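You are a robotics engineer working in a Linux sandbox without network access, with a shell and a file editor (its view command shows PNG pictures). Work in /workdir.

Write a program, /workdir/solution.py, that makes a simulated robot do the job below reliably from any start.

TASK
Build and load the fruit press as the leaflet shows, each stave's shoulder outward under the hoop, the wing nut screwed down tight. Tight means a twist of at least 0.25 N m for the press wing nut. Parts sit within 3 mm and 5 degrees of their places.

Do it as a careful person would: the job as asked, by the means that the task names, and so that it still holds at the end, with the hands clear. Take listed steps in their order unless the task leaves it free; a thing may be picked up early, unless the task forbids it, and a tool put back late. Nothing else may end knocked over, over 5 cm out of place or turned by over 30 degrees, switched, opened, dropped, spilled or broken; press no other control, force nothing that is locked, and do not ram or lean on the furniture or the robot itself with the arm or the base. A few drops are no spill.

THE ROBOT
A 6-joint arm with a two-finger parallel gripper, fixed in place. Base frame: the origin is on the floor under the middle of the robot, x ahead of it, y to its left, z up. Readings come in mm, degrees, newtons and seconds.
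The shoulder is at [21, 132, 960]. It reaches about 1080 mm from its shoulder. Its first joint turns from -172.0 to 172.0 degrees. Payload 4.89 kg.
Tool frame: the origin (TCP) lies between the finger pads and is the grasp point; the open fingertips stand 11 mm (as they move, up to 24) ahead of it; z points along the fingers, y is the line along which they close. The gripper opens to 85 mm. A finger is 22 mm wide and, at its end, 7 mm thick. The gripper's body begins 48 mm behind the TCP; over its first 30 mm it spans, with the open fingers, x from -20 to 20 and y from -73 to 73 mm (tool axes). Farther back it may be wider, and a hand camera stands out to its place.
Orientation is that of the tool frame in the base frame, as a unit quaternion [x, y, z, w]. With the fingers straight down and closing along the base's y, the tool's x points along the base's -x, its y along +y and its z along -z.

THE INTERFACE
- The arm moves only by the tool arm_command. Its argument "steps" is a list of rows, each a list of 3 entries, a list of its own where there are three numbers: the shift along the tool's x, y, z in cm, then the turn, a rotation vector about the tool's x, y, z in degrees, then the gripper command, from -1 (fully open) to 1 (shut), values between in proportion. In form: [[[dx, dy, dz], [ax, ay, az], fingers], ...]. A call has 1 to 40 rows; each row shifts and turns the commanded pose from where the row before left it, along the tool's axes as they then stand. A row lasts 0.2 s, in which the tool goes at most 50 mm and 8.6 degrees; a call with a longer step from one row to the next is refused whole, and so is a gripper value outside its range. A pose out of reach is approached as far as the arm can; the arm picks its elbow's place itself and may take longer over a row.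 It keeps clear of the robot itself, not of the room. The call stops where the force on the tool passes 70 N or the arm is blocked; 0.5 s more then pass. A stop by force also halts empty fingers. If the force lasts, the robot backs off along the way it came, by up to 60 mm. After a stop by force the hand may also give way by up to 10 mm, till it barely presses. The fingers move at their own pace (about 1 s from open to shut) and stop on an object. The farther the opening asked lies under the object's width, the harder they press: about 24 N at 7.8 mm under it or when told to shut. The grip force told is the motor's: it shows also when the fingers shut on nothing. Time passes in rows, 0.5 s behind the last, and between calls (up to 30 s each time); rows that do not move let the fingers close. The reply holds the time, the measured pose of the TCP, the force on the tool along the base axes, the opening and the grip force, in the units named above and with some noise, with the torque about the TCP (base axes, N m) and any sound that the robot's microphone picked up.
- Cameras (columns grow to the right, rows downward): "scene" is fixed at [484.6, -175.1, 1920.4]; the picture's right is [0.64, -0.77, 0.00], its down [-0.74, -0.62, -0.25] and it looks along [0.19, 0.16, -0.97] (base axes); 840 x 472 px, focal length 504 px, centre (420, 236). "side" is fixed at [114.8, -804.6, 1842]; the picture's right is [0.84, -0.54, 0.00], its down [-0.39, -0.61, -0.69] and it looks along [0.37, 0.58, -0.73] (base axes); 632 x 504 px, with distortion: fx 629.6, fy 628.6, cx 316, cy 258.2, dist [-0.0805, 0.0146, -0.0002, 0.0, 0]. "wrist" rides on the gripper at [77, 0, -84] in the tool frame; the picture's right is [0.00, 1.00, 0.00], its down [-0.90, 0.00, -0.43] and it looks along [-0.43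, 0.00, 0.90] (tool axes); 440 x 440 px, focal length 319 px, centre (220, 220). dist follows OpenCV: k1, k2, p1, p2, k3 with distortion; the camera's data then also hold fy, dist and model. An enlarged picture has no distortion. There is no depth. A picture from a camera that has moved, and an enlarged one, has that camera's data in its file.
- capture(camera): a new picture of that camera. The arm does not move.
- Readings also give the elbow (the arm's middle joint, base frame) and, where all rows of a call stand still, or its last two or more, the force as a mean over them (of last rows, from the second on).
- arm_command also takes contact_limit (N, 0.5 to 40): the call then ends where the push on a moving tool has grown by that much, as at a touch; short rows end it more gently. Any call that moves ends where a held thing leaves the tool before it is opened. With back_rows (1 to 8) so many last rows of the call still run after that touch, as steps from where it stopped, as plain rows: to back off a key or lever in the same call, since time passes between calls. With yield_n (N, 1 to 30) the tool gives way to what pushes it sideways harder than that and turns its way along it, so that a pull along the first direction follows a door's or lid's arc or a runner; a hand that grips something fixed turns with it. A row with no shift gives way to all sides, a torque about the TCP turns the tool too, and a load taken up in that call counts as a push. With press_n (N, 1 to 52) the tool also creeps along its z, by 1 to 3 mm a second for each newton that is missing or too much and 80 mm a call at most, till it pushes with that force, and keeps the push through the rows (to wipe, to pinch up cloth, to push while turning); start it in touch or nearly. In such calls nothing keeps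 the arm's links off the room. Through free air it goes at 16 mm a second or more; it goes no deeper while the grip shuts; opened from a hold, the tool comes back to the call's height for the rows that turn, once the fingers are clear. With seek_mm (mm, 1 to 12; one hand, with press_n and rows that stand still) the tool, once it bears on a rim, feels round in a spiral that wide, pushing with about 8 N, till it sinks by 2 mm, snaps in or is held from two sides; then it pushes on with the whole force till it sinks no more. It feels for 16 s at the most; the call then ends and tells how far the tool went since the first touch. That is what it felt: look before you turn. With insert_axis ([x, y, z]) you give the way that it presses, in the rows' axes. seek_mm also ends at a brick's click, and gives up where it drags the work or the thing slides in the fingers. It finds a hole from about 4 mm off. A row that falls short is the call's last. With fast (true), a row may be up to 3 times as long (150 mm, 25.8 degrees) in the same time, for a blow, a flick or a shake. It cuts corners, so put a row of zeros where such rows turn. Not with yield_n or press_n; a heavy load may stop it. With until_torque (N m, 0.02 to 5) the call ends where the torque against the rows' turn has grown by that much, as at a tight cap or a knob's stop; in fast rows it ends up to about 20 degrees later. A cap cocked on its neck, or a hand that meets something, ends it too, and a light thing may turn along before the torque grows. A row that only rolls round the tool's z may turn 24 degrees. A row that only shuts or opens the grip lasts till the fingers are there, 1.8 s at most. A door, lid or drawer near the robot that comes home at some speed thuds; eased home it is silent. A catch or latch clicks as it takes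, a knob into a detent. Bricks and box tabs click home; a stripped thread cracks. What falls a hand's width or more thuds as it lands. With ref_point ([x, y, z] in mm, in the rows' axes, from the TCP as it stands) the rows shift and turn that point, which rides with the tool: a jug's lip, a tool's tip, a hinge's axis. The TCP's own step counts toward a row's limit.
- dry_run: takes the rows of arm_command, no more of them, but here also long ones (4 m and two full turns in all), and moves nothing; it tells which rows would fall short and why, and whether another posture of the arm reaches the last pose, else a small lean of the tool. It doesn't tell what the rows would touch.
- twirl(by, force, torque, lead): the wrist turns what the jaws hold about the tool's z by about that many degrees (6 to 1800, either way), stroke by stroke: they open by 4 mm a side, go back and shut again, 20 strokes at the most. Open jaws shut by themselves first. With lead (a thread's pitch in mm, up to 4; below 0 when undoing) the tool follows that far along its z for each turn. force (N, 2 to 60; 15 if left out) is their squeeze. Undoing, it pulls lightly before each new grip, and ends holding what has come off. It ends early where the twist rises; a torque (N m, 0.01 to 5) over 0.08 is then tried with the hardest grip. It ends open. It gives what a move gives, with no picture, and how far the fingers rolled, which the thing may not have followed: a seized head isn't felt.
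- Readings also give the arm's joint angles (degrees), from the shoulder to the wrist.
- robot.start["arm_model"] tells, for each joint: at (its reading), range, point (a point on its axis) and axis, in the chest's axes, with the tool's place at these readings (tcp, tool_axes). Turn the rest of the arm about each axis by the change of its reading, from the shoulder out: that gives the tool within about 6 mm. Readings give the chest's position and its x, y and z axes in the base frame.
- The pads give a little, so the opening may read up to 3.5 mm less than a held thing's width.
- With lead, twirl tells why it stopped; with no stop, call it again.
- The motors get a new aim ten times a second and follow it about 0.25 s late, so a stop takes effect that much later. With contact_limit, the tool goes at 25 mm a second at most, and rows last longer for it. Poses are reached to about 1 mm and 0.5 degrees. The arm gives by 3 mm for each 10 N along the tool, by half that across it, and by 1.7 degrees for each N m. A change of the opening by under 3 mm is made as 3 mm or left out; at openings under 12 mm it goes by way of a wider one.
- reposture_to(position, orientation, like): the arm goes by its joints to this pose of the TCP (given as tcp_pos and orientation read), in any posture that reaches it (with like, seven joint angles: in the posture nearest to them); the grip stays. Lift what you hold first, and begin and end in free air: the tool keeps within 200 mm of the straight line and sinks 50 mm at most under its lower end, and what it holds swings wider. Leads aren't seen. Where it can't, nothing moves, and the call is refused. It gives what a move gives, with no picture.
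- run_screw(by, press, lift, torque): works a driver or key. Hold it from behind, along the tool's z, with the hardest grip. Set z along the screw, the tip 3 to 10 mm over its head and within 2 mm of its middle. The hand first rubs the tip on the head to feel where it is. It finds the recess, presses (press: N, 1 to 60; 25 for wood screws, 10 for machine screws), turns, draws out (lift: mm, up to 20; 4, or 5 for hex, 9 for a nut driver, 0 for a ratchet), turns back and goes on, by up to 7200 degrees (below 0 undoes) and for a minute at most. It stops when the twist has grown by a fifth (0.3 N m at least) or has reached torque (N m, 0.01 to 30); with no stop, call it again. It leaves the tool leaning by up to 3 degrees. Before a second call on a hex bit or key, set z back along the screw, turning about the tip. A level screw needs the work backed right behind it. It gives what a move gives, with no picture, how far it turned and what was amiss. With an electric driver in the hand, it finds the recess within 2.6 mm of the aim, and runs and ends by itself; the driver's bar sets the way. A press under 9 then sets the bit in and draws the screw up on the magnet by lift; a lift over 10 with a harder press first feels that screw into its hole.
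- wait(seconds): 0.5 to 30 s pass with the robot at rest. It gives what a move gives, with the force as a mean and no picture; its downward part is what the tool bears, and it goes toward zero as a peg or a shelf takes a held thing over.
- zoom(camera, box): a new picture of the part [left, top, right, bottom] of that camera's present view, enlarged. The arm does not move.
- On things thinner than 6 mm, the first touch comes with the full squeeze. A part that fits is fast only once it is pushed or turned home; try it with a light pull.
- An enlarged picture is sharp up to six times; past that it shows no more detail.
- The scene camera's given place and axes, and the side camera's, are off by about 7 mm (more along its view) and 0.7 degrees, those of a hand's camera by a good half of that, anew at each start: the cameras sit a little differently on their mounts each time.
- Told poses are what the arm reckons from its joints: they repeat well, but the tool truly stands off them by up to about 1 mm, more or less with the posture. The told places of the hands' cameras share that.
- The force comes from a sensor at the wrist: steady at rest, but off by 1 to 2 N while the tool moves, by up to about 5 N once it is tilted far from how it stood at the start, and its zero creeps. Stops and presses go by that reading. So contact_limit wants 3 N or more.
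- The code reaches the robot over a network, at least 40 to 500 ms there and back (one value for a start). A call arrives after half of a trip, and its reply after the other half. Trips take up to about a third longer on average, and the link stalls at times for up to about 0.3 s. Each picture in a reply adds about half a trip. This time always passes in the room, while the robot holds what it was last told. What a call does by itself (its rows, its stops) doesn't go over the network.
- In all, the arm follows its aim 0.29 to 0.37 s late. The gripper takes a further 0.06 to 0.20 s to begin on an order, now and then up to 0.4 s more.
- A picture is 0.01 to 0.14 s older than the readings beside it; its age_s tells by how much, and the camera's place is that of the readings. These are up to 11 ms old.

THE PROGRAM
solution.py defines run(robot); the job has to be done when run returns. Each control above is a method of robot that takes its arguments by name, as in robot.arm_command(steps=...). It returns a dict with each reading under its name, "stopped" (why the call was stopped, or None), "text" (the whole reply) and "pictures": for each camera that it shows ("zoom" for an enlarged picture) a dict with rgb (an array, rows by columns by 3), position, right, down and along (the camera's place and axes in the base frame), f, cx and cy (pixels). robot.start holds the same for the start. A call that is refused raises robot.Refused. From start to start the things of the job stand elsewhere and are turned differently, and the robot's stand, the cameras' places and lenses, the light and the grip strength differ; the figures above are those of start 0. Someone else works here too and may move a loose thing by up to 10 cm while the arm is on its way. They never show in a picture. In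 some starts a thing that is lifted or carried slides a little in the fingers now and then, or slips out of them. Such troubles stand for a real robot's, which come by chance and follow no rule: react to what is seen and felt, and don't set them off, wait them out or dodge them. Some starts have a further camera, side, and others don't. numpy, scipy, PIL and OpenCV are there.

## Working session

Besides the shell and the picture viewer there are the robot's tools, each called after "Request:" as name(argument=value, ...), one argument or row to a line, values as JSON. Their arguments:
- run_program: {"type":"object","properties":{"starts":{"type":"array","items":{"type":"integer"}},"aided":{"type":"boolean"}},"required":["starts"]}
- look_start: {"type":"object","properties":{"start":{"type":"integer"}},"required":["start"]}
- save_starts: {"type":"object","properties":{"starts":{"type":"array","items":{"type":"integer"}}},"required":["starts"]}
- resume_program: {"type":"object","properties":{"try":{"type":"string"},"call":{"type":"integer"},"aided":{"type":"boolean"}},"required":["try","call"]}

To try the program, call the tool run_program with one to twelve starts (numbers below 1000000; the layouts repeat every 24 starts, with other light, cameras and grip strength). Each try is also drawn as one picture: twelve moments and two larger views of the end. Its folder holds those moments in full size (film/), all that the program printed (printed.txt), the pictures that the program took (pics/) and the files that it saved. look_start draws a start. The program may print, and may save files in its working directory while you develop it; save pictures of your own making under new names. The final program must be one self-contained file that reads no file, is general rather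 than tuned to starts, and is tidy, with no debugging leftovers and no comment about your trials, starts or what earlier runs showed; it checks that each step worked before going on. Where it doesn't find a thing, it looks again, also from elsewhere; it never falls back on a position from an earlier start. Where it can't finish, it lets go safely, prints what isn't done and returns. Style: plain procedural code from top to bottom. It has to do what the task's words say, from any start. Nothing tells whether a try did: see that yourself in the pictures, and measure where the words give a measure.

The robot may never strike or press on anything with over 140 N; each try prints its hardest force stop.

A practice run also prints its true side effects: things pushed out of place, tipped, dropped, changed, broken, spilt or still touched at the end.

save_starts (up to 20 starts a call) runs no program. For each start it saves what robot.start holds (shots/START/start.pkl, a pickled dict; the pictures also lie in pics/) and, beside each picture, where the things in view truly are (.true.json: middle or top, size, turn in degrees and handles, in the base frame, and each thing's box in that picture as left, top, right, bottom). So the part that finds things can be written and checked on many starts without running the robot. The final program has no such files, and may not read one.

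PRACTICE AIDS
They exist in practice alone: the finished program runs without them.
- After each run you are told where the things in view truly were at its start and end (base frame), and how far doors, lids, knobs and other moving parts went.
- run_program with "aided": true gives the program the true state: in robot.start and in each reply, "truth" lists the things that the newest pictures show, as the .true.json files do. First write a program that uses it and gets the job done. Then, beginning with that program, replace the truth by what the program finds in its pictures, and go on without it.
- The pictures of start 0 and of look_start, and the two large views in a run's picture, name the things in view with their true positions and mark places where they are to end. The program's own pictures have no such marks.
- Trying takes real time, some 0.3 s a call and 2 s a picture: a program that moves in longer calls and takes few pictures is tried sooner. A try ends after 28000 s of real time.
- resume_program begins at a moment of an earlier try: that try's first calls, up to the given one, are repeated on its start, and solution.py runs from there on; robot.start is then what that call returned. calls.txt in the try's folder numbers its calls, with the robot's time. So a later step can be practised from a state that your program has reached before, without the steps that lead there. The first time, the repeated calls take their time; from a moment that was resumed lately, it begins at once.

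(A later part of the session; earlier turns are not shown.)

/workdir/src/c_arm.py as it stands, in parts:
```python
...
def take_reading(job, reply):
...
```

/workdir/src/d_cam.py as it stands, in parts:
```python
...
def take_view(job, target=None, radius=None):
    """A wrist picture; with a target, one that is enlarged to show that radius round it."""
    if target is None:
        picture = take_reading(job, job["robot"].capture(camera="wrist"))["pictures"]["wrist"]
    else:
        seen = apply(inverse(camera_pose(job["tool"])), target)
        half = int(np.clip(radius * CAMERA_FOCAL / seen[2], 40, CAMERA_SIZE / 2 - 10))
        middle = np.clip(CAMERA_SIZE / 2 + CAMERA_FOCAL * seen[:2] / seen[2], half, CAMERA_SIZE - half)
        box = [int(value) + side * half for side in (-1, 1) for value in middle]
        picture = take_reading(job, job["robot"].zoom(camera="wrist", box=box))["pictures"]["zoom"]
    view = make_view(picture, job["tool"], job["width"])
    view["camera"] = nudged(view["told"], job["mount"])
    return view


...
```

```bash
cd /workdir && cat dev/tail.py && cat dev/collect.py && cat dev/fitlib.py && cat dev/basefit.py && cat mont.py && ls runs shots
```

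```text
# ======================= development wrapper =======================
import pickle as _pk, time as _time
class _Proxy:
    def __init__(s, robot): s._r = robot; s.start = robot.start; s.Refused = robot.Refused; s.n = 0; s.truth = robot.start.get('truth'); s.log = open('log.txt', 'w')
    def __getattr__(s, name):
        def call(**kw):
            r = getattr(s._r, name)(**kw); s.n += 1
            if 'truth' in r: s.truth = r['truth']
            known = ('text','truth','pictures','stopped','chest axes','chest position','elbow','joint angles','orientation','time_s','tcp_pos','ft_force','wrist_torque','grip_width','finger_force',"joints allow a turn about the tool's z of")
            a = {k: (len(v) if k == 'steps' else v) for k, v in kw.items()}
            s.log.write('#%d %s %s t%s p%s F%s T%s w%s/%s %s %s\n' % (s.n, name[:4], a, r.get('time_s'), r.get('tcp_pos'), r.get('ft_force'), r.get('wrist_torque'), r.get('grip_width'), r.get('finger_force'), (r.get('stopped') or '').replace('the force on the tool changed by as much as was asked', 'TOUCH').replace("; the commanded pose now lies on the row's line, as far along as the tool got", ''), {k: v for k, v in r.items() if k not in known} or ''))
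            s.log.flush()
            return r
        return call
_P = {}
def _log(*a):
    if 'p' in _P: _P['p'].log.write(' '.join(str(x) for x in a) + '\n'); _P['p'].log.flush()
_take_view = take_view
def take_view(job, *a, **k):
    v = _take_view(job, *a, **k); p = _P['p']; v['n'] = p.n
    _pk.dump({**{k: v[k] for k in ('told','camera','f','rgb','tool','width','centre','n')}, 'truth': p.truth, 'parts': [dict(q) for q in job.get('parts', [])], 'press': job.get('press'), 'held': job.get('held') and dict(job['held'])}, open('v%04d.pkl' % p.n, 'wb'))
    return v
SURVEY=[(530,420,0),(530,140,0),(530,-140,0),(530,-420,0),(720,-420,-20),(670,-280,0),(800,-140,0),(670,0,0),(800,140,0),(670,280,0),(720,420,20)]
def run(robot):
    robot=_P['p']=_Proxy(robot)
    job=dict(robot=robot,arm=measure_arm(robot.start),opening=85,mount=np.zeros(6))
    take_reading(job,robot.start); job['aim']=job['tool']; print(job['arm'])
    vs=[]
    for x,y,yaw in SURVEY:
        move(job,swing_path(job['arm'],job['aim'],tool_pose((x,y,1080),yaw))); vs.append(take_view(job))
    X,Y=np.meshgrid(np.arange(500,1000,4.),np.arange(-400,400,4.),indexing='ij'); P=np.stack([X,Y,X*0+795],-1); A=0
    for v in vs:
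        im=v['rgb'].astype(np.float32); red=((im[...,0]>1.5*im[...,1])&(im[...,1]<1.2*im[...,2])).astype(np.float32)
        A=A+sample(red,project(v,P))
    A=ndimage.uniform_filter(A,35); c=P.reshape(-1,3)[A.argmax()]; print(c)
    for d,yaw,lean in [(300,100,0),(380,0,-20),(290,0,0),(300,0,25),(300,-80,0),(300,-160,0)]:
        T=drawn_in(job['arm'],viewing_pose(c,d,yaw,lean)); move(job,swing_path(job['arm'],job['aim'],T)); take_view(job,c,110)
        print(posture(job['arm'],job['tool'])['roll'].round(1),posture(job['arm'],job['tool'])['joints'][0].round(), robot._r.wait(seconds=.5)['joint angles'][6] if yaw==0 else '')
import numpy as np, cv2, pickle
from scipy.spatial.transform import Rotation as Rot
from scipy.optimize import least_squares
from scipy import ndimage as ndi
def load(f):
    p=pickle.load(open(f,'rb'))
    M=np.array([p['right'],p['down'],p['along']]); u,s,vt=np.linalg.svd(M)
    return dict(pos=np.array(p['position']),R=u@vt,f=p['f'],c=np.array([p['cx'],p['cy']]),rgb=p['rgb'],name=f)
def pose(v,m):
    R=Rot.from_rotvec(np.radians(m[3:6])).as_matrix()@v['R']
    return v['pos']+v['R'].T@m[:3],R
def proj(v,P,m):
    o,R=pose(v,m); q=(P-o)@R.T
    return v['c']-0.5+v['f']*q[...,:2]/q[...,2:]
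def ray(v,u,m):
    o,R=pose(v,m); u=np.asarray(u,float)
    d=np.concatenate([(u-v['c']+.5)/v['f'],np.ones(u.shape[:-1]+(1,))],-1)@R
    return o,d
def onplane(v,u,z,m):
    o,d=ray(v,u,m); return o+d*((z-o[2])/d[...,2:])
def tri(vs,us,m):
    A=np.zeros((3,3));b=np.zeros(3)
    for v,u in zip(vs,us):
        o,d=ray(v,u,m); d=d/np.linalg.norm(d); Q=np.eye(3)-np.outer(d,d); A+=Q;b+=Q@o
    P=np.linalg.solve(A,b)
    return P,[np.round(proj(v,P,m)-u,1) for v,u in zip(vs,us)]
def ortho(v,c,z,half,res,m,yaw=0):
    g=np.arange(-half,half,res); X,Y=np.meshgrid(g,-g)
    a=np.radians(yaw)
    P=np.stack([c[0]+X*np.cos(a)-Y*np.sin(a),c[1]+X*np.sin(a)+Y*np.cos(a),np.full_like(X,z)],-1)
    u=proj(v,P,m).astype(np.float32)
    return cv2.remap(v['rgb'],u[...,0],u[...,1],cv2.INTER_CUBIC)
def rect(v,o,ex,ey,xr,yr,res,m,grid=10,gain=1.):
    xs=np.arange(xr[0],xr[1],res); ys=np.arange(yr[1],yr[0],-res); X,Y=np.meshgrid(xs,ys)
    P=np.array(o,float)+X[...,None]*np.array(ex,float)+Y[...,None]*np.array(ey,float)
    u=proj(v,P,m).astype(np.float32)
    im=cv2.remap(v['rgb'],u[...,0],u[...,1],cv2.INTER_CUBIC)
    im=np.clip(im*float(gain),0,255).astype(np.uint8); ov=im.copy()
    for x in np.arange(np.ceil(xr[0]/grid)*grid,xr[1],grid):
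        i=int(round((x-xr[0])/res)); cv2.line(ov,(i,0),(i,9999),(0,255,0),1); cv2.putText(im,'%g'%x,(i+1,12),0,.4,(255,255,0))
    for y in np.arange(np.ceil(yr[0]/grid)*grid,yr[1],grid):
        i=int(round((yr[1]-y)/res)); cv2.line(ov,(0,i),(9999,i),(0,255,0),1); cv2.putText(im,'%g'%y,(1,i-2),0,.4,(255,255,0))
    return cv2.addWeighted(im,.75,ov,.25,0)
def show(ims,out='../m0.png',cols=9):
    rows=[ims[i:i+cols] for i in range(0,len(ims),cols)]; o=[]
    for r in rows:
        h=max(i.shape[0] for i in r); o.append(np.hstack([np.pad(i,((0,h-i.shape[0]),(0,4),(0,0))) for i in r]))
    w=max(i.shape[1] for i in o)
    cv2.imwrite(out,np.vstack([np.pad(i,((0,4),(0,w-i.shape[1]),(0,0))) for i in o])[...,::-1])
def dirs(yaw):
    a=np.radians(yaw); return np.array([np.cos(a),np.sin(a),0]),np.array([-np.sin(a),np.cos(a),0]),np.array([0,0,1.])
from fitlib import *
D='../runs/003_start0/'
V={k:load(D+k+'.pkl') for k in ['B0','B1','B2','B3','B4','B0s','B1s','B2s','B3s','B0_0','B0_1','B0_2','B0_3','B2_0','B2_1','B2_2','B2_3']}
names='x y yaw zrim R1 R2 ztop a1 a2 a3 a4 w zdiv zsp rsp zrib wrib'.split()
g0=np.array([761,-50,0.3,797,92,87,800,76.5,72.5,57,53,15.5,800,921,5,790,5])
def samples(g):
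    x,y,yaw,zrim,R1,R2,ztop,a1,a2,a3,a4,w,zdiv,zsp,rsp,zrib,wrib=g
    P=[];N=[];T=[];G=[]
    def add(p,n,grp):
        p=np.array(p,float); P.append(p); N.append(np.broadcast_to(n,p.shape)); G.extend([grp]*len(p))
    t=np.radians(np.arange(0,360,4.)); e=np.stack([np.cos(t),np.sin(t),0*t],1); z=np.array([0,0,1.])
    add(e*R1+z*zrim,e,0); add(e*R2+z*zrim,-e,1); add(e[::4]*rsp+z*zsp,e[::4],7)
    for k in range(10):
        a=np.radians(18+36*k); n=np.array([np.cos(a),np.sin(a),0]); t=np.array([-n[1],n[0],0])
        s=np.linspace(-12,12,7)[:,None]
        add(n*a1+t*s*1.5+z*ztop,n,2); add(n*a2+t*s+z*ztop,-n,3); add(n*a3+t*s+z*ztop,n,4); add(n*a4+t*s+z*ztop,-n,5)
        s=np.linspace(60,69,4)[:,None]
        add(n*s+t*w+z*zdiv,-t,6); add(n*s-t*w+z*zdiv,t,6)
    s=np.r_[-45:-14:4,15:46:4][:,None]
    for q in(-1,1): add(s*[1,0,0]+[0,q*wrib,zrib],[0,q,0],8)
    R=Rot.from_euler('z',yaw,degrees=True).as_matrix()
    return np.concatenate(P)@R.T+[x,y,0],np.concatenate(N)@R.T,np.array(G)
def search(v,P,N,G,m,rng):
    u=proj(v,P,m); T=np.cross([0,0,1],N); t=proj(v,P+T*.1,m)-u; n=np.stack([t[:,1],-t[:,0]],1); n/=np.linalg.norm(n,axis=1)[:,None]
    n*=np.sign(((proj(v,P+N*.1,m)-u)*n).sum(1))[:,None]
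    sc=v['f']/np.linalg.norm(P.mean(0)-v['pos'])
    s=np.arange(-rng*sc-2,rng*sc+2.01,.5)
    im=v['rgb'].astype(np.float32); L=np.log(cv2.GaussianBlur(im[...,0]+im[...,1]*.7,(0,0),.8)+10)
    t=np.stack([-n[:,1],n[:,0]],1)
    pr=0
    for k in(-2,0,2):
        q=(u[:,None]+n[:,None]*s[None,:,None]+t[:,None]*k).astype(np.float32)
        pr=pr+cv2.remap(L,q[...,0],q[...,1],cv2.INTER_LINEAR)/3
    d=-(pr[:,4:]-pr[:,:-4]); s=s[2:-2]
    d[G==0]=np.abs(d[G==0])
    i=d.argmax(1); ok=(i>0)&(i<len(s)-1)&(d.max(1)>.06)&(u>6).all(1)&(u<434).all(1)
    o,_=pose(v,m)
    return ok,u+n*s[i][:,None],n,sc
if __name__=='__main__':
  g=g0.copy(); m=np.zeros(6)
  for it,rng in enumerate([4,4,3,3,2,2,1.5,1.5,1,1,1]):
    P,N,G=samples(g); obs={k:search(v,P,N,G,m,rng) for k,v in V.items()}
    def res(x):
        P,_,_=samples(x[6:]); r=[x[:3]/4*.3,x[3:6]/.4*.3,(x[6:]-g0)/(30 if it>2 else np.array([30]*3+[3,.1,.1,3,.1,.1,.1,.1,.1,1,3,.1,1,.1]))]
        for k,(ok,q,n,sc) in obs.items(): r.append((((proj(V[k],P,x[:6])-q)*n).sum(1)/sc)[ok])
        return np.concatenate(r)
    s=least_squares(res,np.r_[m,g],loss='cauchy',f_scale=rng/5); m=s.x[:6]; g=s.x[6:]
    print(m.round(2),np.median(np.abs(s.fun)).round(3),len(s.fun))
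  print(dict(zip(names,g.round(2).tolist())))
  P,N,G=samples(g); ims=[]
  for k in ['B0s','B1','B2','B3','B0_0','B2_0']:
    im=cv2.resize(V[k]['rgb'],None,fx=1.5,fy=1.5,interpolation=cv2.INTER_CUBIC)
    for u in proj(V[k],P,m): cv2.circle(im,tuple(np.round(((u+.5)*1.5-.5)*16).astype(int).tolist()),12,(0,255,0),-1,cv2.LINE_AA,4)
    ims.append(im)
  cv2.imwrite('../m0.png',np.vstack([np.hstack(ims[:3]),np.hstack(ims[3:])])[...,::-1])
  np.save('m003.npy',m)
import sys,glob
from PIL import Image, ImageDraw
def mont(files,out,cols=3,size=None,rot=False):
    ims=[Image.open(f).convert('RGB') for f in files]
    w,h=size or ims[0].size
    rows=(len(ims)+cols-1)//cols
    W=Image.new('RGB',(w*cols,h*rows))
    for i,(im,f) in enumerate(zip(ims,files)):
        im=im.resize((w,h),Image.LANCZOS)
        if rot: im=im.rotate(180)
        ImageDraw.Draw(im).text((3,3),f.split('/')[-1],fill=(255,255,0))
        W.paste(im,(w*(i%cols),h*(i//cols)))
    W.save(out)
if __name__=='__main__':
    mont(sys.argv[3:],sys.argv[1],int(sys.argv[2]))
runs:
002_start0
003_start0
004_start0
005_start0
006_start0
007_start0
008_start25
008_start26
008_start27
008_start28
008_start29
008_start30

shots:
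0
1
10
11
2
3
4
5
6
7
8
9
```

```bash
cd /workdir && python - <<'E'
s=open('src/d_cam.py').read()
s=s.replace('take_reading(job, job["robot"].capture(camera="wrist"))["pictures"]','job["robot"].capture(camera="wrist")["pictures"]')
s=s.replace('take_reading(job, job["robot"].zoom(camera="wrist", box=box))["pictures"]','job["robot"].zoom(camera="wrist", box=box)["pictures"]')
open('src/d_cam.py','w').write(s)
s=open('dev/collect.py').read()
s=s.replace("SURVEY=[(530,420,0),(530,140,0),(530,-140,0),(530,-420,0),(720,-420,-20),(670,-280,0),(800,-140,0),(670,0,0),(800,140,0),(670,280,0),(720,420,20)]","SURVEY=[(530,450,0),(530,150,0),(530,-150,0),(530,-480,0),(640,-560,-20),(670,-300,0),(800,-200,-10),(670,0,0),(800,140,0),(670,300,0),(680,480,20)]")
open('dev/collect.py','w').write(s)
E
cat src/a_head.py src/c_arm.py src/d_cam.py dev/tail.py dev/collect.py > solution.py
```

```text
(no output)
```

Request:
run_program(
  starts=[25],
  aided=true,
)

```text
start 25: the program ran to its end; ended at 51 s after 37 calls; force stops 0; side effects: none; picture: runs/009_start25/film.png
truly, at the start (base frame, mm): oak stave middle [817.0, -10.0, 792.0], turned -136.0 degrees; oak stave middle [923.0, 59.0, 792.0], turned -95.0 degrees; oak stave middle [979.0, 330.0, 792.0], turned 150.0 degrees; oak stave middle [659.0, 287.0, 792.0], turned 94.0 degrees; oak stave middle [968.0, 219.0, 792.0], turned -82.0 degrees; oak stave middle [727.0, 392.0, 792.0], turned 19.0 degrees; oak stave middle [685.0, 3.0, 792.0], turned 37.0 degrees; oak stave middle [671.0, 111.0, 792.0], turned 40.0 degrees; oak stave middle [758.0, 70.0, 792.0], turned 7.0 degrees; oak stave middle [840.0, -212.0, 792.0], turned -49.0 degrees; pulp bundle middle [613.0, -2.0, 771.0],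 turned 156.0 degrees; half-moon board middle [651.0, 225.0, 747.0], turned 71.0 degrees; pulp bundle middle [628.0, -168.0, 771.0], turned 175.0 degrees; half-moon board middle [645.0, 379.0, 747.0], turned 160.0 degrees; press block middle [921.0, -200.0, 751.0], turned 161.0 degrees; press block middle [671.0, -639.0, 751.0], turned -99.0 degrees
truly, at the end (base frame, mm): oak stave middle [817.0, -10.0, 792.0], turned -136.0 degrees; oak stave middle [923.0, 59.0, 792.0], turned -95.0 degrees; oak stave middle [979.0, 330.0, 792.0], turned 150.0 degrees; oak stave middle [659.0, 287.0, 792.0], turned 94.0 degrees; oak stave middle [968.0, 219.0, 792.0], turned -82.0 degrees; oak stave middle [727.0, 392.0, 792.0], turned 19.0 degrees; oak stave middle [685.0, 3.0, 792.0], turned 37.0 degrees; oak stave middle [671.0, 111.0, 792.0], turned 40.0 degrees; oak stave middle [758.0, 70.0, 792.0], turned 7.0 degrees; oak stave middle [840.0, -212.0, 792.0], turned -49.0 degrees; pulp bundle middle [613.0, -2.0, 771.0], turned 156.0 degrees; half-moon board middle [651.0, 225.0, 747.0], turned 71.0 degrees; pulp bundle middle [628.0, -168.0, 771.0], turned 175.0 degrees; half-moon board middle [645.0, 379.0, 747.0], turned 160.0 degrees; press block middle [921.0, -200.0, 751.0], turned 161.0 degrees; press block middle [671.0, -639.0, 751.0], turned -99.0 degrees
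{'axis': array([ 6.010e+01, -1.000e-01,  9.599e+02]), 'upper': np.float64(424.990413299263), 'fore': np.float64(392.0622647766041), 'wrist': np.float64(9999.085344956817), 'side': np.float64(134.02622), 'hand': np.float64(242.03), 'roll': 175.0}
[ 756. -100.  795.]
-123.1 [ 272.  -89. 1318.] 
-16.0 [ 348.  -88. 1260.] -16.1
-20.6 [ 223.  -61. 1348.] -20.6
-26.1 [ 121.  -33. 1379.] -26.1
64.7 [ 253.  -53. 1335.] 
143.4 [ 303.  -73. 1301.]
```

View /workdir/start0/pics/000_scene.png

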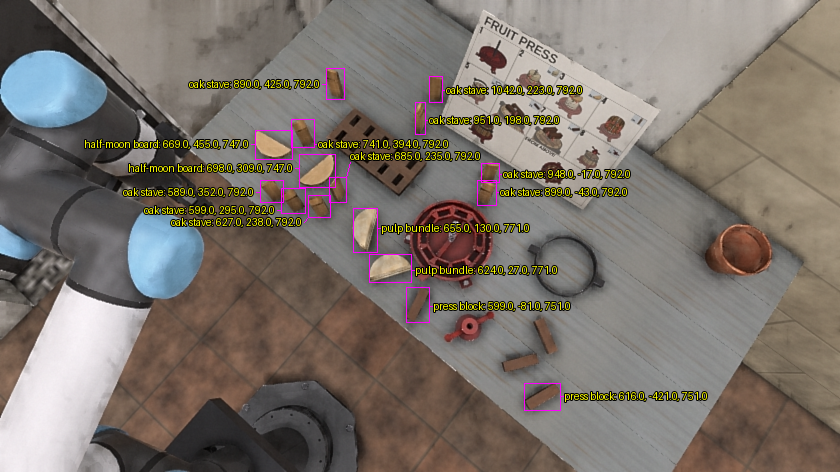

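Request:
run_program(
  starts=[24,26,27,28,29,30,31,32,33,34,35],
  aided=true,
)

```text
start 24: the program ran to its end; ended at 49 s after 37 calls; force stops 0; side effects: none; picture: runs/010_start24/film.png
truly, at the start (base frame, mm): oak stave middle [899.0, -43.0, 792.0], turned -165.0 degrees; oak stave middle [1042.0, 223.0, 792.0], turned 26.0 degrees; oak stave middle [627.0, 238.0, 792.0], turned -121.0 degrees; oak stave middle [741.0, 394.0, 792.0], turned -116.0 degrees; oak stave middle [951.0, 198.0, 792.0], turned -75.0 degrees; oak stave middle [685.0, 235.0, 792.0], turned 98.0 degrees; oak stave middle [599.0, 295.0, 792.0], turned -109.0 degrees; oak stave middle [890.0, 425.0, 792.0], turned -161.0 degrees; oak stave middle [589.0, 352.0, 792.0], turned 65.0 degrees; oak stave middle [948.0, -17.0, 792.0], turned 33.0 degrees; pulp bundle middle [624.0, 27.0, 771.0], turned 57.0 degrees; half-moon board middle [698.0, 309.0, 747.0], turned -98.0 degrees; pulp bundle middle [655.0, 130.0, 771.0], turned 116.0 degrees; half-moon board middle [669.0, 455.0, 747.0], turned -172.0 degrees; press block middle [616.0, -421.0, 751.0], turned 158.0 degrees; press block middle [599.0, -81.0, 751.0], turned 13.0 degrees
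truly, at the end (base frame, mm): oak stave middle [899.0, -43.0, 792.0], turned -165.0 degrees; oak stave middle [1042.0, 223.0, 792.0], turned 26.0 degrees; oak stave middle [627.0, 238.0, 792.0], turned -121.0 degrees; oak stave middle [741.0, 394.0, 792.0], turned -116.0 degrees; oak stave middle [951.0, 198.0, 792.0], turned -75.0 degrees; oak stave middle [685.0, 235.0, 792.0], turned 98.0 degrees; oak stave middle [599.0, 295.0, 792.0], turned -109.0 degrees; oak stave middle [890.0, 425.0, 792.0], turned -161.0 degrees; oak stave middle [589.0, 352.0, 792.0], turned 65.0 degrees; oak stave middle [948.0, -17.0, 792.0], turned 33.0 degrees; pulp bundle middle [624.0, 27.0, 771.0], turned 57.0 degrees; half-moon board middle [698.0, 309.0, 747.0], turned -98.0 degrees; pulp bundle middle [655.0, 130.0, 771.0], turned 116.0 degrees; half-moon board middle [669.0, 455.0, 747.0], turned -172.0 degrees; press block middle [616.0, -421.0, 751.0], turned 158.0 degrees; press block middle [599.0, -81.0, 751.0], turned 13.0 degrees
{'axis': array([ 59.9,   0. , 960. ]), 'upper': np.float64(425.02812084254515), 'fore': np.float64(391.9804538718208), 'wrist': np.float64(10006.21583675924), 'side': np.float64(133.99776), 'hand': np.float64(242.08168), 'roll': 175.0}
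[760. -48. 795.]
-118.6 [ 272.  -72. 1321.] 
-12.5 [ 351.  -68. 1262.] -12.6
-16.0 [ 225.  -47. 1349.] -16.0
-20.5 [ 121.  -25. 1380.] -20.5
69.0 [ 258.  -38. 1334.] 
147.4 [ 307.  -55. 1301.]

start 26: the program ran to its end; ended at 60 s after 37 calls; force stops 0; side effects: none; picture: runs/010_start26/film.png
truly, at the start (base frame, mm): oak stave middle [695.0, 253.0, 792.0], turned -61.0 degrees; oak stave middle [646.0, 65.0, 792.0], turned -177.0 degrees; oak stave middle [940.0, 337.0, 792.0], turned -91.0 degrees; oak stave middle [877.0, 52.0, 792.0], turned -171.0 degrees; oak stave middle [805.0, 442.0, 792.0], turned -174.0 degrees; oak stave middle [628.0, 252.0, 792.0], turned -71.0 degrees; oak stave middle [941.0, 289.0, 792.0], turned 137.0 degrees; oak stave middle [906.0, -63.0, 792.0], turned 171.0 degrees; oak stave middle [845.0, 127.0, 792.0], turned 162.0 degrees; oak stave middle [864.0, 420.0, 792.0], turned -105.0 degrees; pulp bundle middle [593.0, 2.0, 771.0], turned -98.0 degrees; half-moon board middle [629.0, 349.0, 747.0], turned -93.0 degrees; pulp bundle middle [665.0, 183.0, 771.0], turned 93.0 degrees; half-moon board middle [649.0, 500.0, 747.0], turned 153.0 degrees; press block middle [774.0, -178.0, 751.0], turned 145.0 degrees; press block middle [580.0, -398.0, 751.0], turned 59.0 degrees
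truly, at the end (base frame, mm): oak stave middle [695.0, 253.0, 792.0], turned -61.0 degrees; oak stave middle [646.0, 65.0, 792.0], turned -177.0 degrees; oak stave middle [940.0, 337.0, 792.0], turned -91.0 degrees; oak stave middle [877.0, 52.0, 792.0], turned -171.0 degrees; oak stave middle [805.0, 442.0, 792.0], turned -174.0 degrees; oak stave middle [628.0, 252.0, 792.0], turned -71.0 degrees; oak stave middle [941.0, 289.0, 792.0], turned 137.0 degrees; oak stave middle [906.0, -63.0, 792.0], turned 171.0 degrees; oak stave middle [845.0, 127.0, 792.0], turned 162.0 degrees; oak stave middle [864.0, 420.0, 792.0], turned -105.0 degrees; pulp bundle middle [593.0, 2.0, 771.0], turned -98.0 degrees; half-moon board middle [629.0, 349.0, 747.0], turned -93.0 degrees; pulp bundle middle [665.0, 183.0, 771.0], turned 93.0 degrees; half-moon board middle [649.0, 500.0, 747.0], turned 153.0 degrees; press block middle [774.0, -178.0, 751.0], turned 145.0 degrees; press block middle [580.0, -398.0, 751.0], turned 59.0 degrees
{'axis': array([5.99e+01, 2.00e-01, 9.60e+02]), 'upper': np.float64(424.9661404067046), 'fore': np.float64(391.9594859897421), 'wrist': np.float64(10006.778855013741), 'side': np.float64(134.03512), 'hand': np.float64(242.05833), 'roll': 175.0}
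[760. -16. 795.]
-116.6 [ 271.  -62. 1324.] 
-10.4 [ 354.  -57. 1262.] -10.5
-13.3 [ 226.  -39. 1349.] -13.3
-16.6 [ 121.  -20. 1380.] -16.5
71.8 [ 261.  -29. 1333.] 
149.6 [ 310.  -45. 1301.]

start 27: the program ran to its end; ended at 50 s after 37 calls; force stops 0; side effects: none; picture: runs/010_start27/film.png
truly, at the start (base frame, mm): oak stave middle [804.0, 394.0, 792.0], turned -142.0 degrees; oak stave middle [757.0, -61.0, 792.0], turned 126.0 degrees; oak stave middle [483.0, 59.0, 792.0], turned 162.0 degrees; oak stave middle [816.0, 307.0, 792.0], turned 6.0 degrees; oak stave middle [650.0, 360.0, 792.0], turned 171.0 degrees; oak stave middle [488.0, 414.0, 792.0], turned 70.0 degrees; oak stave middle [614.0, 431.0, 792.0], turned -122.0 degrees; oak stave middle [530.0, 25.0, 792.0], turned 116.0 degrees; oak stave middle [710.0, 127.0, 792.0], turned 45.0 degrees; oak stave middle [773.0, 121.0, 792.0], turned 10.0 degrees; pulp bundle middle [569.0, -141.0, 771.0], turned -173.0 degrees; half-moon board middle [587.0, 313.0, 747.0], turned 15.0 degrees; pulp bundle middle [661.0, 564.0, 771.0], turned 119.0 degrees; half-moon board middle [896.0, 440.0, 747.0], turned 76.0 degrees; press block middle [744.0, -118.0, 751.0], turned -18.0 degrees; press block middle [602.0, -474.0, 751.0], turned -23.0 degrees
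truly, at the end (base frame, mm): oak stave middle [804.0, 394.0, 792.0], turned -142.0 degrees; oak stave middle [757.0, -61.0, 792.0], turned 126.0 degrees; oak stave middle [483.0, 59.0, 792.0], turned 162.0 degrees; oak stave middle [816.0, 307.0, 792.0], turned 6.0 degrees; oak stave middle [650.0, 360.0, 792.0], turned 171.0 degrees; oak stave middle [488.0, 414.0, 792.0], turned 70.0 degrees; oak stave middle [614.0, 431.0, 792.0], turned -122.0 degrees; oak stave middle [530.0, 25.0, 792.0], turned 116.0 degrees; oak stave middle [710.0, 127.0, 792.0], turned 45.0 degrees; oak stave middle [773.0, 121.0, 792.0], turned 10.0 degrees; pulp bundle middle [569.0, -141.0, 771.0], turned -173.0 degrees; half-moon board middle [587.0, 313.0, 747.0], turned 15.0 degrees; pulp bundle middle [661.0, 564.0, 771.0], turned 119.0 degrees; half-moon board middle [896.0, 440.0, 747.0], turned 76.0 degrees; press block middle [744.0, -118.0, 751.0], turned -18.0 degrees; press block middle [602.0, -474.0, 751.0], turned -23.0 degrees
{'axis': array([ 6.01e+01, -1.00e-01,  9.60e+02]), 'upper': np.float64(425.0181489107455), 'fore': np.float64(392.00636029999094), 'wrist': np.float64(10011.585286691954), 'side': np.float64(134.00254), 'hand': np.float64(242.02114), 'roll': 175.0}
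[668. -12. 795.]
-118.3 [ 191.  -44. 1362.] 
-11.3 [ 256.  -42. 1335.] -11.3
-15.0 [ 144.  -23. 1376.] -15.0
-20.5 [  34.   11. 1384.] -20.5
70.6 [ 178.  -19. 1368.] 
148.8 [ 229.  -34. 1349.]

start 28: the program ran to its end; ended at 65 s after 37 calls; force stops 0; side effects: none; picture: runs/010_start28/film.png
truly, at the start (base frame, mm): oak stave middle [799.0, 11.0, 792.0], turned 29.0 degrees; oak stave middle [961.0, 121.0, 792.0], turned 108.0 degrees; oak stave middle [659.0, -11.0, 792.0], turned -17.0 degrees; oak stave middle [648.0, -109.0, 792.0], turned 31.0 degrees; oak stave middle [1020.0, 294.0, 792.0], turned -47.0 degrees; oak stave middle [690.0, 363.0, 792.0], turned 150.0 degrees; oak stave middle [621.0, 347.0, 792.0], turned -144.0 degrees; oak stave middle [703.0, -8.0, 792.0], turned 37.0 degrees; oak stave middle [785.0, 188.0, 792.0], turned 8.0 degrees; oak stave middle [759.0, 61.0, 792.0], turned 109.0 degrees; pulp bundle middle [917.0, 10.0, 771.0], turned 71.0 degrees; half-moon board middle [695.0, 204.0, 747.0], turned -77.0 degrees; pulp bundle middle [673.0, 127.0, 771.0], turned 94.0 degrees; half-moon board middle [738.0, 300.0, 747.0], turned -89.0 degrees; press block middle [632.0, -468.0, 751.0], turned -77.0 degrees; press block middle [994.0, -304.0, 751.0], turned 26.0 degrees
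truly, at the end (base frame, mm): oak stave middle [799.0, 11.0, 792.0], turned 29.0 degrees; oak stave middle [961.0, 121.0, 792.0], turned 108.0 degrees; oak stave middle [659.0, -11.0, 792.0], turned -17.0 degrees; oak stave middle [648.0, -109.0, 792.0], turned 31.0 degrees; oak stave middle [1020.0, 294.0, 792.0], turned -47.0 degrees; oak stave middle [690.0, 363.0, 792.0], turned 150.0 degrees; oak stave middle [621.0, 347.0, 792.0], turned -144.0 degrees; oak stave middle [703.0, -8.0, 792.0], turned 37.0 degrees; oak stave middle [785.0, 188.0, 792.0], turned 8.0 degrees; oak stave middle [759.0, 61.0, 792.0], turned 109.0 degrees; pulp bundle middle [917.0, 10.0, 771.0], turned 71.0 degrees; half-moon board middle [695.0, 204.0, 747.0], turned -77.0 degrees; pulp bundle middle [673.0, 127.0, 771.0], turned 94.0 degrees; half-moon board middle [738.0, 300.0, 747.0], turned -89.0 degrees; press block middle [632.0, -468.0, 751.0], turned -77.0 degrees; press block middle [994.0, -304.0, 751.0], turned 26.0 degrees
{'axis': array([ 59.8,   0. , 960.2]), 'upper': np.float64(424.9571968759417), 'fore': np.float64(391.9403270854357), 'wrist': np.float64(10017.952777087448), 'side': np.float64(133.95165999999995), 'hand': np.float64(242.0653), 'roll': 175.0}
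[ 800. -108.  795.]
-122.3 [ 308. -101. 1290.] 
-15.7 [ 399. -102. 1195.] -15.8
-20.0 [ 260.  -72. 1328.] -20.0
-24.6 [ 157.  -49. 1371.] -24.7
65.2 [ 291.  -62. 1311.] 
143.8 [ 342.  -82. 1267.]

start 29: the program ran to its end; ended at 64 s after 37 calls; force stops 0; side effects: none; picture: runs/010_start29/film.png
truly, at the start (base frame, mm): oak stave middle [799.0, -69.0, 792.0], turned -88.0 degrees; oak stave middle [607.0, -4.0, 798.0], turned -149.0 degrees; oak stave middle [779.0, -16.0, 792.0], turned 80.0 degrees; oak stave middle [626.0, 252.0, 792.0], turned 0.0 degrees; oak stave middle [473.0, 127.0, 792.0], turned 109.0 degrees; oak stave middle [587.0, 108.0, 792.0], turned -142.0 degrees; oak stave middle [748.0, 392.0, 792.0], turned -55.0 degrees; oak stave middle [617.0, 193.0, 792.0], turned -116.0 degrees; oak stave middle [657.0, 411.0, 792.0], turned 64.0 degrees; oak stave middle [638.0, 66.0, 792.0], turned 138.0 degrees; pulp bundle middle [512.0, -12.0, 771.0], turned 156.0 degrees; half-moon board middle [860.0, 322.0, 747.0], turned 139.0 degrees; pulp bundle middle [509.0, 251.0, 771.0], turned 111.0 degrees; half-moon board middle [522.0, 404.0, 747.0], turned -16.0 degrees; press block middle [684.0, -281.0, 751.0], turned 7.0 degrees; press block middle [778.0, -187.0, 751.0], turned -171.0 degrees
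truly, at the end (base frame, mm): oak stave middle [799.0, -69.0, 792.0], turned -88.0 degrees; oak stave middle [607.0, -4.0, 798.0], turned -149.0 degrees; oak stave middle [779.0, -16.0, 792.0], turned 80.0 degrees; oak stave middle [626.0, 252.0, 792.0], turned 0.0 degrees; oak stave middle [473.0, 127.0, 792.0], turned 109.0 degrees; oak stave middle [587.0, 108.0, 792.0], turned -142.0 degrees; oak stave middle [748.0, 392.0, 792.0], turned -55.0 degrees; oak stave middle [617.0, 193.0, 792.0], turned -116.0 degrees; oak stave middle [657.0, 411.0, 792.0], turned 64.0 degrees; oak stave middle [638.0, 66.0, 792.0], turned 138.0 degrees; pulp bundle middle [512.0, -12.0, 771.0], turned 156.0 degrees; half-moon board middle [860.0, 322.0, 747.0], turned 139.0 degrees; pulp bundle middle [509.0, 251.0, 771.0], turned 111.0 degrees; half-moon board middle [522.0, 404.0, 747.0], turned -16.0 degrees; press block middle [684.0, -281.0, 751.0], turned 7.0 degrees; press block middle [778.0, -187.0, 751.0], turned -171.0 degrees
{'axis': array([6.000e+01, 1.000e-01, 9.602e+02]), 'upper': np.float64(425.0365956994116), 'fore': np.float64(391.9462430173837), 'wrist': np.float64(10016.341801682884), 'side': np.float64(133.87618999999998), 'hand': np.float64(242.06733), 'roll': 175.0}
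[ 668. -108.  795.]
-126.8 [ 197.  -69. 1357.] 
-18.6 [ 255.  -70. 1331.] -18.7
-24.5 [ 147.  -40. 1374.] -24.5
-33.2 [  45.   11. 1385.] -33.2
61.8 [ 176.  -38. 1367.] 
140.2 [ 227.  -59. 1347.]

start 30: the program ran to its end; ended at 51 s after 37 calls; force stops 0; side effects: none; picture: runs/010_start30/film.png
truly, at the start (base frame, mm): oak stave middle [775.0, 474.0, 792.0], turned 14.0 degrees; oak stave middle [651.0, -35.0, 792.0], turned 30.0 degrees; oak stave middle [670.0, 17.0, 792.0], turned -72.0 degrees; oak stave middle [824.0, 409.0, 792.0], turned -136.0 degrees; oak stave middle [920.0, 16.0, 792.0], turned -100.0 degrees; oak stave middle [994.0, 195.0, 792.0], turned 61.0 degrees; oak stave middle [979.0, 303.0, 792.0], turned -175.0 degrees; oak stave middle [963.0, 22.0, 792.0], turned -5.0 degrees; oak stave middle [855.0, 457.0, 792.0], turned -100.0 degrees; oak stave middle [642.0, 64.0, 792.0], turned -71.0 degrees; pulp bundle middle [743.0, 117.0, 771.0], turned -82.0 degrees; half-moon board middle [730.0, 285.0, 747.0], turned -90.0 degrees; pulp bundle middle [724.0, 209.0, 771.0], turned -91.0 degrees; half-moon board middle [721.0, 353.0, 747.0], turned -84.0 degrees; press block middle [676.0, -360.0, 751.0], turned 132.0 degrees; press block middle [644.0, -112.0, 751.0], turned 86.0 degrees
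truly, at the end (base frame, mm): oak stave middle [775.0, 474.0, 792.0], turned 14.0 degrees; oak stave middle [651.0, -35.0, 792.0], turned 30.0 degrees; oak stave middle [670.0, 17.0, 792.0], turned -72.0 degrees; oak stave middle [824.0, 409.0, 792.0], turned -136.0 degrees; oak stave middle [920.0, 16.0, 792.0], turned -100.0 degrees; oak stave middle [994.0, 195.0, 792.0], turned 61.0 degrees; oak stave middle [979.0, 303.0, 792.0], turned -175.0 degrees; oak stave middle [963.0, 22.0, 792.0], turned -5.0 degrees; oak stave middle [855.0, 457.0, 792.0], turned -100.0 degrees; oak stave middle [642.0, 64.0, 792.0], turned -71.0 degrees; pulp bundle middle [743.0, 117.0, 771.0], turned -82.0 degrees; half-moon board middle [730.0, 285.0, 747.0], turned -90.0 degrees; pulp bundle middle [724.0, 209.0, 771.0], turned -91.0 degrees; half-moon board middle [721.0, 353.0, 747.0], turned -84.0 degrees; press block middle [676.0, -360.0, 751.0], turned 132.0 degrees; press block middle [644.0, -112.0, 751.0], turned 86.0 degrees
{'axis': array([6.000e+01, 1.000e-01, 9.601e+02]), 'upper': np.float64(425.01035546595136), 'fore': np.float64(391.9878951379949), 'wrist': np.float64(10018.11637854601), 'side': np.float64(134.01907999999997), 'hand': np.float64(242.01548), 'roll': 175.0}
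[784. -44. 795.]
-117.8 [ 292.  -75. 1308.] 
-11.8 [ 384.  -72. 1225.] -11.8
-15.1 [ 245.  -50. 1339.] -15.0
-18.9 [ 142.  -31. 1376.] -18.9
69.8 [ 280.  -39. 1322.] 
148.2 [ 328.  -56. 1285.]

start 31: the program ran to its end; ended at 58 s after 37 calls; force stops 0; side effects: none; picture: runs/010_start31/film.png
truly, at the start (base frame, mm): oak stave middle [915.0, 236.0, 792.0], turned 91.0 degrees; oak stave middle [810.0, 60.0, 792.0], turned -82.0 degrees; oak stave middle [535.0, 244.0, 792.0], turned -13.0 degrees; oak stave middle [857.0, 37.0, 792.0], turned -170.0 degrees; oak stave middle [812.0, -97.0, 792.0], turned -64.0 degrees; oak stave middle [638.0, 119.0, 792.0], turned 31.0 degrees; oak stave middle [978.0, 269.0, 792.0], turned -32.0 degrees; oak stave middle [877.0, 122.0, 792.0], turned 51.0 degrees; oak stave middle [930.0, 385.0, 792.0], turned -152.0 degrees; oak stave middle [849.0, -20.0, 792.0], turned 32.0 degrees; pulp bundle middle [561.0, -57.0, 771.0], turned 162.0 degrees; half-moon board middle [606.0, 354.0, 747.0], turned 92.0 degrees; pulp bundle middle [619.0, 277.0, 771.0], turned 74.0 degrees; half-moon board middle [729.0, 475.0, 747.0], turned 17.0 degrees; press block middle [880.0, -423.0, 751.0], turned -40.0 degrees; press block middle [660.0, -523.0, 751.0], turned 98.0 degrees
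truly, at the end (base frame, mm): oak stave middle [915.0, 236.0, 792.0], turned 91.0 degrees; oak stave middle [810.0, 60.0, 792.0], turned -82.0 degrees; oak stave middle [535.0, 244.0, 792.0], turned -13.0 degrees; oak stave middle [857.0, 37.0, 792.0], turned -170.0 degrees; oak stave middle [812.0, -97.0, 792.0], turned -64.0 degrees; oak stave middle [638.0, 119.0, 792.0], turned 31.0 degrees; oak stave middle [978.0, 269.0, 792.0], turned -32.0 degrees; oak stave middle [877.0, 122.0, 792.0], turned 51.0 degrees; oak stave middle [930.0, 385.0, 792.0], turned -152.0 degrees; oak stave middle [849.0, -20.0, 792.0], turned 32.0 degrees; pulp bundle middle [561.0, -57.0, 771.0], turned 162.0 degrees; half-moon board middle [606.0, 354.0, 747.0], turned 92.0 degrees; pulp bundle middle [619.0, 277.0, 771.0], turned 74.0 degrees; half-moon board middle [729.0, 475.0, 747.0], turned 17.0 degrees; press block middle [880.0, -423.0, 751.0], turned -40.0 degrees; press block middle [660.0, -523.0, 751.0], turned 98.0 degrees
{'axis': array([ 60. ,   0. , 960.1]), 'upper': np.float64(424.9951319024795), 'fore': np.float64(391.9831246340066), 'wrist': np.float64(10016.686834934064), 'side': np.float64(134.01971000000003), 'hand': np.float64(242.09921), 'roll': 175.0}
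[724. -64. 795.]
-121.2 [ 241.  -70. 1338.] 
-14.4 [ 311.  -67. 1296.] -14.4
-18.6 [ 193.  -45. 1361.] -18.6
-24.2 [  89.  -14. 1384.] -24.1
67.2 [ 226.  -38. 1349.] 
145.4 [ 276.  -56. 1322.]

start 32: the program ran to its end; ended at 50 s after 37 calls; force stops 0; side effects: none; picture: runs/010_start32/film.png
truly, at the start (base frame, mm): oak stave middle [606.0, 322.0, 792.0], turned 74.0 degrees; oak stave middle [591.0, 142.0, 792.0], turned 156.0 degrees; oak stave middle [838.0, 28.0, 792.0], turned 179.0 degrees; oak stave middle [609.0, 59.0, 792.0], turned -22.0 degrees; oak stave middle [951.0, -82.0, 792.0], turned 116.0 degrees; oak stave middle [1013.0, 248.0, 792.0], turned 17.0 degrees; oak stave middle [608.0, 259.0, 792.0], turned 78.0 degrees; oak stave middle [739.0, 37.0, 792.0], turned -12.0 degrees; oak stave middle [861.0, 368.0, 792.0], turned -151.0 degrees; oak stave middle [777.0, -254.0, 792.0], turned 33.0 degrees; pulp bundle middle [926.0, 17.0, 771.0], turned 173.0 degrees; half-moon board middle [945.0, 184.0, 747.0], turned 3.0 degrees; pulp bundle middle [699.0, 94.0, 771.0], turned -93.0 degrees; half-moon board middle [678.0, 356.0, 747.0], turned 163.0 degrees; press block middle [914.0, -146.0, 751.0], turned 166.0 degrees; press block middle [663.0, -360.0, 751.0], turned -32.0 degrees
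truly, at the end (base frame, mm): oak stave middle [606.0, 322.0, 792.0], turned 74.0 degrees; oak stave middle [591.0, 142.0, 792.0], turned 156.0 degrees; oak stave middle [838.0, 28.0, 792.0], turned 179.0 degrees; oak stave middle [609.0, 59.0, 792.0], turned -22.0 degrees; oak stave middle [951.0, -82.0, 792.0], turned 116.0 degrees; oak stave middle [1013.0, 248.0, 792.0], turned 17.0 degrees; oak stave middle [608.0, 259.0, 792.0], turned 78.0 degrees; oak stave middle [739.0, 37.0, 792.0], turned -12.0 degrees; oak stave middle [861.0, 368.0, 792.0], turned -151.0 degrees; oak stave middle [777.0, -254.0, 792.0], turned 33.0 degrees; pulp bundle middle [926.0, 17.0, 771.0], turned 173.0 degrees; half-moon board middle [945.0, 184.0, 747.0], turned 3.0 degrees; pulp bundle middle [699.0, 94.0, 771.0], turned -93.0 degrees; half-moon board middle [678.0, 356.0, 747.0], turned 163.0 degrees; press block middle [914.0, -146.0, 751.0], turned 166.0 degrees; press block middle [663.0, -360.0, 751.0], turned -32.0 degrees
{'axis': array([ 59.8,   0. , 960. ]), 'upper': np.float64(424.9618406061014), 'fore': np.float64(392.0191436065701), 'wrist': np.float64(10008.509330330278), 'side': np.float64(134.03226), 'hand': np.float64(242.02270000000001), 'roll': 175.0}
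[ 748. -112.  795.]
-123.9 [ 266.  -92. 1320.] 
-17.0 [ 340.  -91. 1267.] -17.1
-21.6 [ 216.  -62. 1350.] -21.7
-27.9 [ 114.  -32. 1380.] -27.9
63.6 [ 246.  -55. 1338.] 
142.3 [ 296.  -75. 1305.]

start 33: the program ran to its end; ended at 63 s after 37 calls; force stops 0; side effects: none; picture: runs/010_start33/film.png
truly, at the start (base frame, mm): oak stave middle [889.0, 62.0, 792.0], turned -167.0 degrees; oak stave middle [921.0, 443.0, 792.0], turned 165.0 degrees; oak stave middle [642.0, 364.0, 792.0], turned -138.0 degrees; oak stave middle [801.0, 57.0, 792.0], turned -98.0 degrees; oak stave middle [833.0, 432.0, 792.0], turned -79.0 degrees; oak stave middle [918.0, 155.0, 792.0], turned -52.0 degrees; oak stave middle [743.0, 87.0, 792.0], turned -52.0 degrees; oak stave middle [921.0, 300.0, 792.0], turned -136.0 degrees; oak stave middle [609.0, -69.0, 792.0], turned -94.0 degrees; oak stave middle [907.0, 19.0, 792.0], turned 71.0 degrees; pulp bundle middle [629.0, 89.0, 771.0], turned -7.0 degrees; half-moon board middle [647.0, 287.0, 747.0], turned -73.0 degrees; pulp bundle middle [621.0, 190.0, 771.0], turned -85.0 degrees; half-moon board middle [715.0, 445.0, 747.0], turned 99.0 degrees; press block middle [847.0, -200.0, 751.0], turned 120.0 degrees; press block middle [586.0, -203.0, 751.0], turned -113.0 degrees
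truly, at the end (base frame, mm): oak stave middle [889.0, 62.0, 792.0], turned -167.0 degrees; oak stave middle [921.0, 443.0, 792.0], turned 165.0 degrees; oak stave middle [642.0, 364.0, 792.0], turned -138.0 degrees; oak stave middle [801.0, 57.0, 792.0], turned -98.0 degrees; oak stave middle [833.0, 432.0, 792.0], turned -79.0 degrees; oak stave middle [918.0, 155.0, 792.0], turned -52.0 degrees; oak stave middle [743.0, 87.0, 792.0], turned -52.0 degrees; oak stave middle [921.0, 300.0, 792.0], turned -136.0 degrees; oak stave middle [609.0, -69.0, 792.0], turned -94.0 degrees; oak stave middle [907.0, 19.0, 792.0], turned 71.0 degrees; pulp bundle middle [629.0, 89.0, 771.0], turned -7.0 degrees; half-moon board middle [647.0, 287.0, 747.0], turned -73.0 degrees; pulp bundle middle [621.0, 190.0, 771.0], turned -85.0 degrees; half-moon board middle [715.0, 445.0, 747.0], turned 99.0 degrees; press block middle [847.0, -200.0, 751.0], turned 120.0 degrees; press block middle [586.0, -203.0, 751.0], turned -113.0 degrees
{'axis': array([6.0e+01, 1.0e-01, 9.6e+02]), 'upper': np.float64(424.980825110137), 'fore': np.float64(391.985146291983), 'wrist': np.float64(9993.77353668117), 'side': np.float64(134.0016), 'hand': np.float64(242.07348000000002), 'roll': 175.0}
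[756. -44. 795.]
-118.7 [ 268.  -70. 1324.] 
-12.4 [ 348.  -66. 1266.] -12.4
-16.0 [ 222.  -46. 1350.] -15.9
-20.3 [ 118.  -23. 1380.] -20.3
69.7 [ 254.  -36. 1336.] 
147.5 [ 305.  -54. 1303.]

start 34: the program ran to its end; ended at 49 s after 37 calls; force stops 0; side effects: none; picture: runs/010_start34/film.png
truly, at the start (base frame, mm): oak stave middle [846.0, 494.0, 792.0], turned 25.0 degrees; oak stave middle [893.0, 431.0, 792.0], turned -163.0 degrees; oak stave middle [801.0, 211.0, 792.0], turned -21.0 degrees; oak stave middle [792.0, 495.0, 792.0], turned 99.0 degrees; oak stave middle [769.0, 148.0, 792.0], turned -13.0 degrees; oak stave middle [770.0, 450.0, 792.0], turned -153.0 degrees; oak stave middle [789.0, 390.0, 792.0], turned 57.0 degrees; oak stave middle [789.0, 279.0, 792.0], turned 107.0 degrees; oak stave middle [1004.0, 394.0, 792.0], turned 157.0 degrees; oak stave middle [962.0, 296.0, 792.0], turned -178.0 degrees; pulp bundle middle [669.0, 28.0, 771.0], turned -2.0 degrees; half-moon board middle [701.0, 339.0, 747.0], turned 81.0 degrees; pulp bundle middle [713.0, 226.0, 771.0], turned 12.0 degrees; half-moon board middle [666.0, 464.0, 747.0], turned 120.0 degrees; press block middle [752.0, -179.0, 751.0], turned 99.0 degrees; press block middle [941.0, -93.0, 751.0], turned 177.0 degrees
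truly, at the end (base frame, mm): oak stave middle [846.0, 494.0, 792.0], turned 25.0 degrees; oak stave middle [893.0, 431.0, 792.0], turned -163.0 degrees; oak stave middle [801.0, 211.0, 792.0], turned -21.0 degrees; oak stave middle [792.0, 495.0, 792.0], turned 99.0 degrees; oak stave middle [769.0, 148.0, 792.0], turned -13.0 degrees; oak stave middle [770.0, 450.0, 792.0], turned -153.0 degrees; oak stave middle [789.0, 390.0, 792.0], turned 57.0 degrees; oak stave middle [789.0, 279.0, 792.0], turned 107.0 degrees; oak stave middle [1004.0, 394.0, 792.0], turned 157.0 degrees; oak stave middle [962.0, 296.0, 792.0], turned -178.0 degrees; pulp bundle middle [669.0, 28.0, 771.0], turned -2.0 degrees; half-moon board middle [701.0, 339.0, 747.0], turned 81.0 degrees; pulp bundle middle [713.0, 226.0, 771.0], turned 12.0 degrees; half-moon board middle [666.0, 464.0, 747.0], turned 120.0 degrees; press block middle [752.0, -179.0, 751.0], turned 99.0 degrees; press block middle [941.0, -93.0, 751.0], turned 177.0 degrees
{'axis': array([ 5.99e+01, -2.00e-01,  9.60e+02]), 'upper': np.float64(424.997722134924), 'fore': np.float64(391.9640357710169), 'wrist': np.float64(10001.147920862415), 'side': np.float64(134.03212), 'hand': np.float64(242.05989000000002), 'roll': 175.0}
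[808.  -8. 795.]
-114.5 [ 314.  -66. 1294.] 
-9.4 [ 409.  -61. 1195.] -9.6
-11.9 [ 268.  -43. 1328.] -11.9
-14.6 [ 164.  -30. 1371.] -14.7
72.8 [ 303.  -30. 1308.] 
151.0 [ 351.  -46. 1267.]

start 35: the program ran to its end; ended at 48 s after 37 calls; force stops 0; side effects: none; picture: runs/010_start35/film.png
truly, at the start (base frame, mm): oak stave middle [822.0, 157.0, 792.0], turned 35.0 degrees; oak stave middle [580.0, 243.0, 792.0], turned -22.0 degrees; oak stave middle [883.0, 60.0, 792.0], turned 121.0 degrees; oak stave middle [960.0, 394.0, 792.0], turned -173.0 degrees; oak stave middle [625.0, -120.0, 792.0], turned 88.0 degrees; oak stave middle [660.0, 478.0, 792.0], turned 115.0 degrees; oak stave middle [947.0, 89.0, 792.0], turned -52.0 degrees; oak stave middle [729.0, 488.0, 792.0], turned -30.0 degrees; oak stave middle [731.0, 373.0, 792.0], turned -23.0 degrees; oak stave middle [751.0, 136.0, 792.0], turned -122.0 degrees; pulp bundle middle [617.0, 81.0, 771.0], turned -123.0 degrees; half-moon board middle [690.0, 305.0, 747.0], turned -81.0 degrees; pulp bundle middle [678.0, 207.0, 771.0], turned -117.0 degrees; half-moon board middle [645.0, 377.0, 747.0], turned -92.0 degrees; press block middle [944.0, -32.0, 751.0], turned -148.0 degrees; press block middle [637.0, -376.0, 751.0], turned 108.0 degrees
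truly, at the end (base frame, mm): oak stave middle [822.0, 157.0, 792.0], turned 35.0 degrees; oak stave middle [580.0, 243.0, 792.0], turned -22.0 degrees; oak stave middle [883.0, 60.0, 792.0], turned 121.0 degrees; oak stave middle [960.0, 394.0, 792.0], turned -173.0 degrees; oak stave middle [625.0, -120.0, 792.0], turned 88.0 degrees; oak stave middle [660.0, 478.0, 792.0], turned 115.0 degrees; oak stave middle [947.0, 89.0, 792.0], turned -52.0 degrees; oak stave middle [729.0, 488.0, 792.0], turned -30.0 degrees; oak stave middle [731.0, 373.0, 792.0], turned -23.0 degrees; oak stave middle [751.0, 136.0, 792.0], turned -122.0 degrees; pulp bundle middle [617.0, 81.0, 771.0], turned -123.0 degrees; half-moon board middle [690.0, 305.0, 747.0], turned -81.0 degrees; pulp bundle middle [678.0, 207.0, 771.0], turned -117.0 degrees; half-moon board middle [645.0, 377.0, 747.0], turned -92.0 degrees; press block middle [944.0, -32.0, 751.0], turned -148.0 degrees; press block middle [637.0, -376.0, 751.0], turned 108.0 degrees
{'axis': array([6.0e+01, 1.0e-01, 9.6e+02]), 'upper': np.float64(424.98079986581195), 'fore': np.float64(391.9589512838385), 'wrist': np.float64(10005.996885421884), 'side': np.float64(133.80996), 'hand': np.float64(241.99915), 'roll': 175.0}
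[760.  -8. 795.]
-115.8 [ 271.  -59. 1324.] 
-9.6 [ 354.  -53. 1262.] -9.7
-12.5 [ 227.  -37. 1349.] -12.5
-15.9 [ 122.  -19. 1380.] -15.9
72.3 [ 262.  -27. 1333.] 
150.4 [ 310.  -42. 1301.]
```

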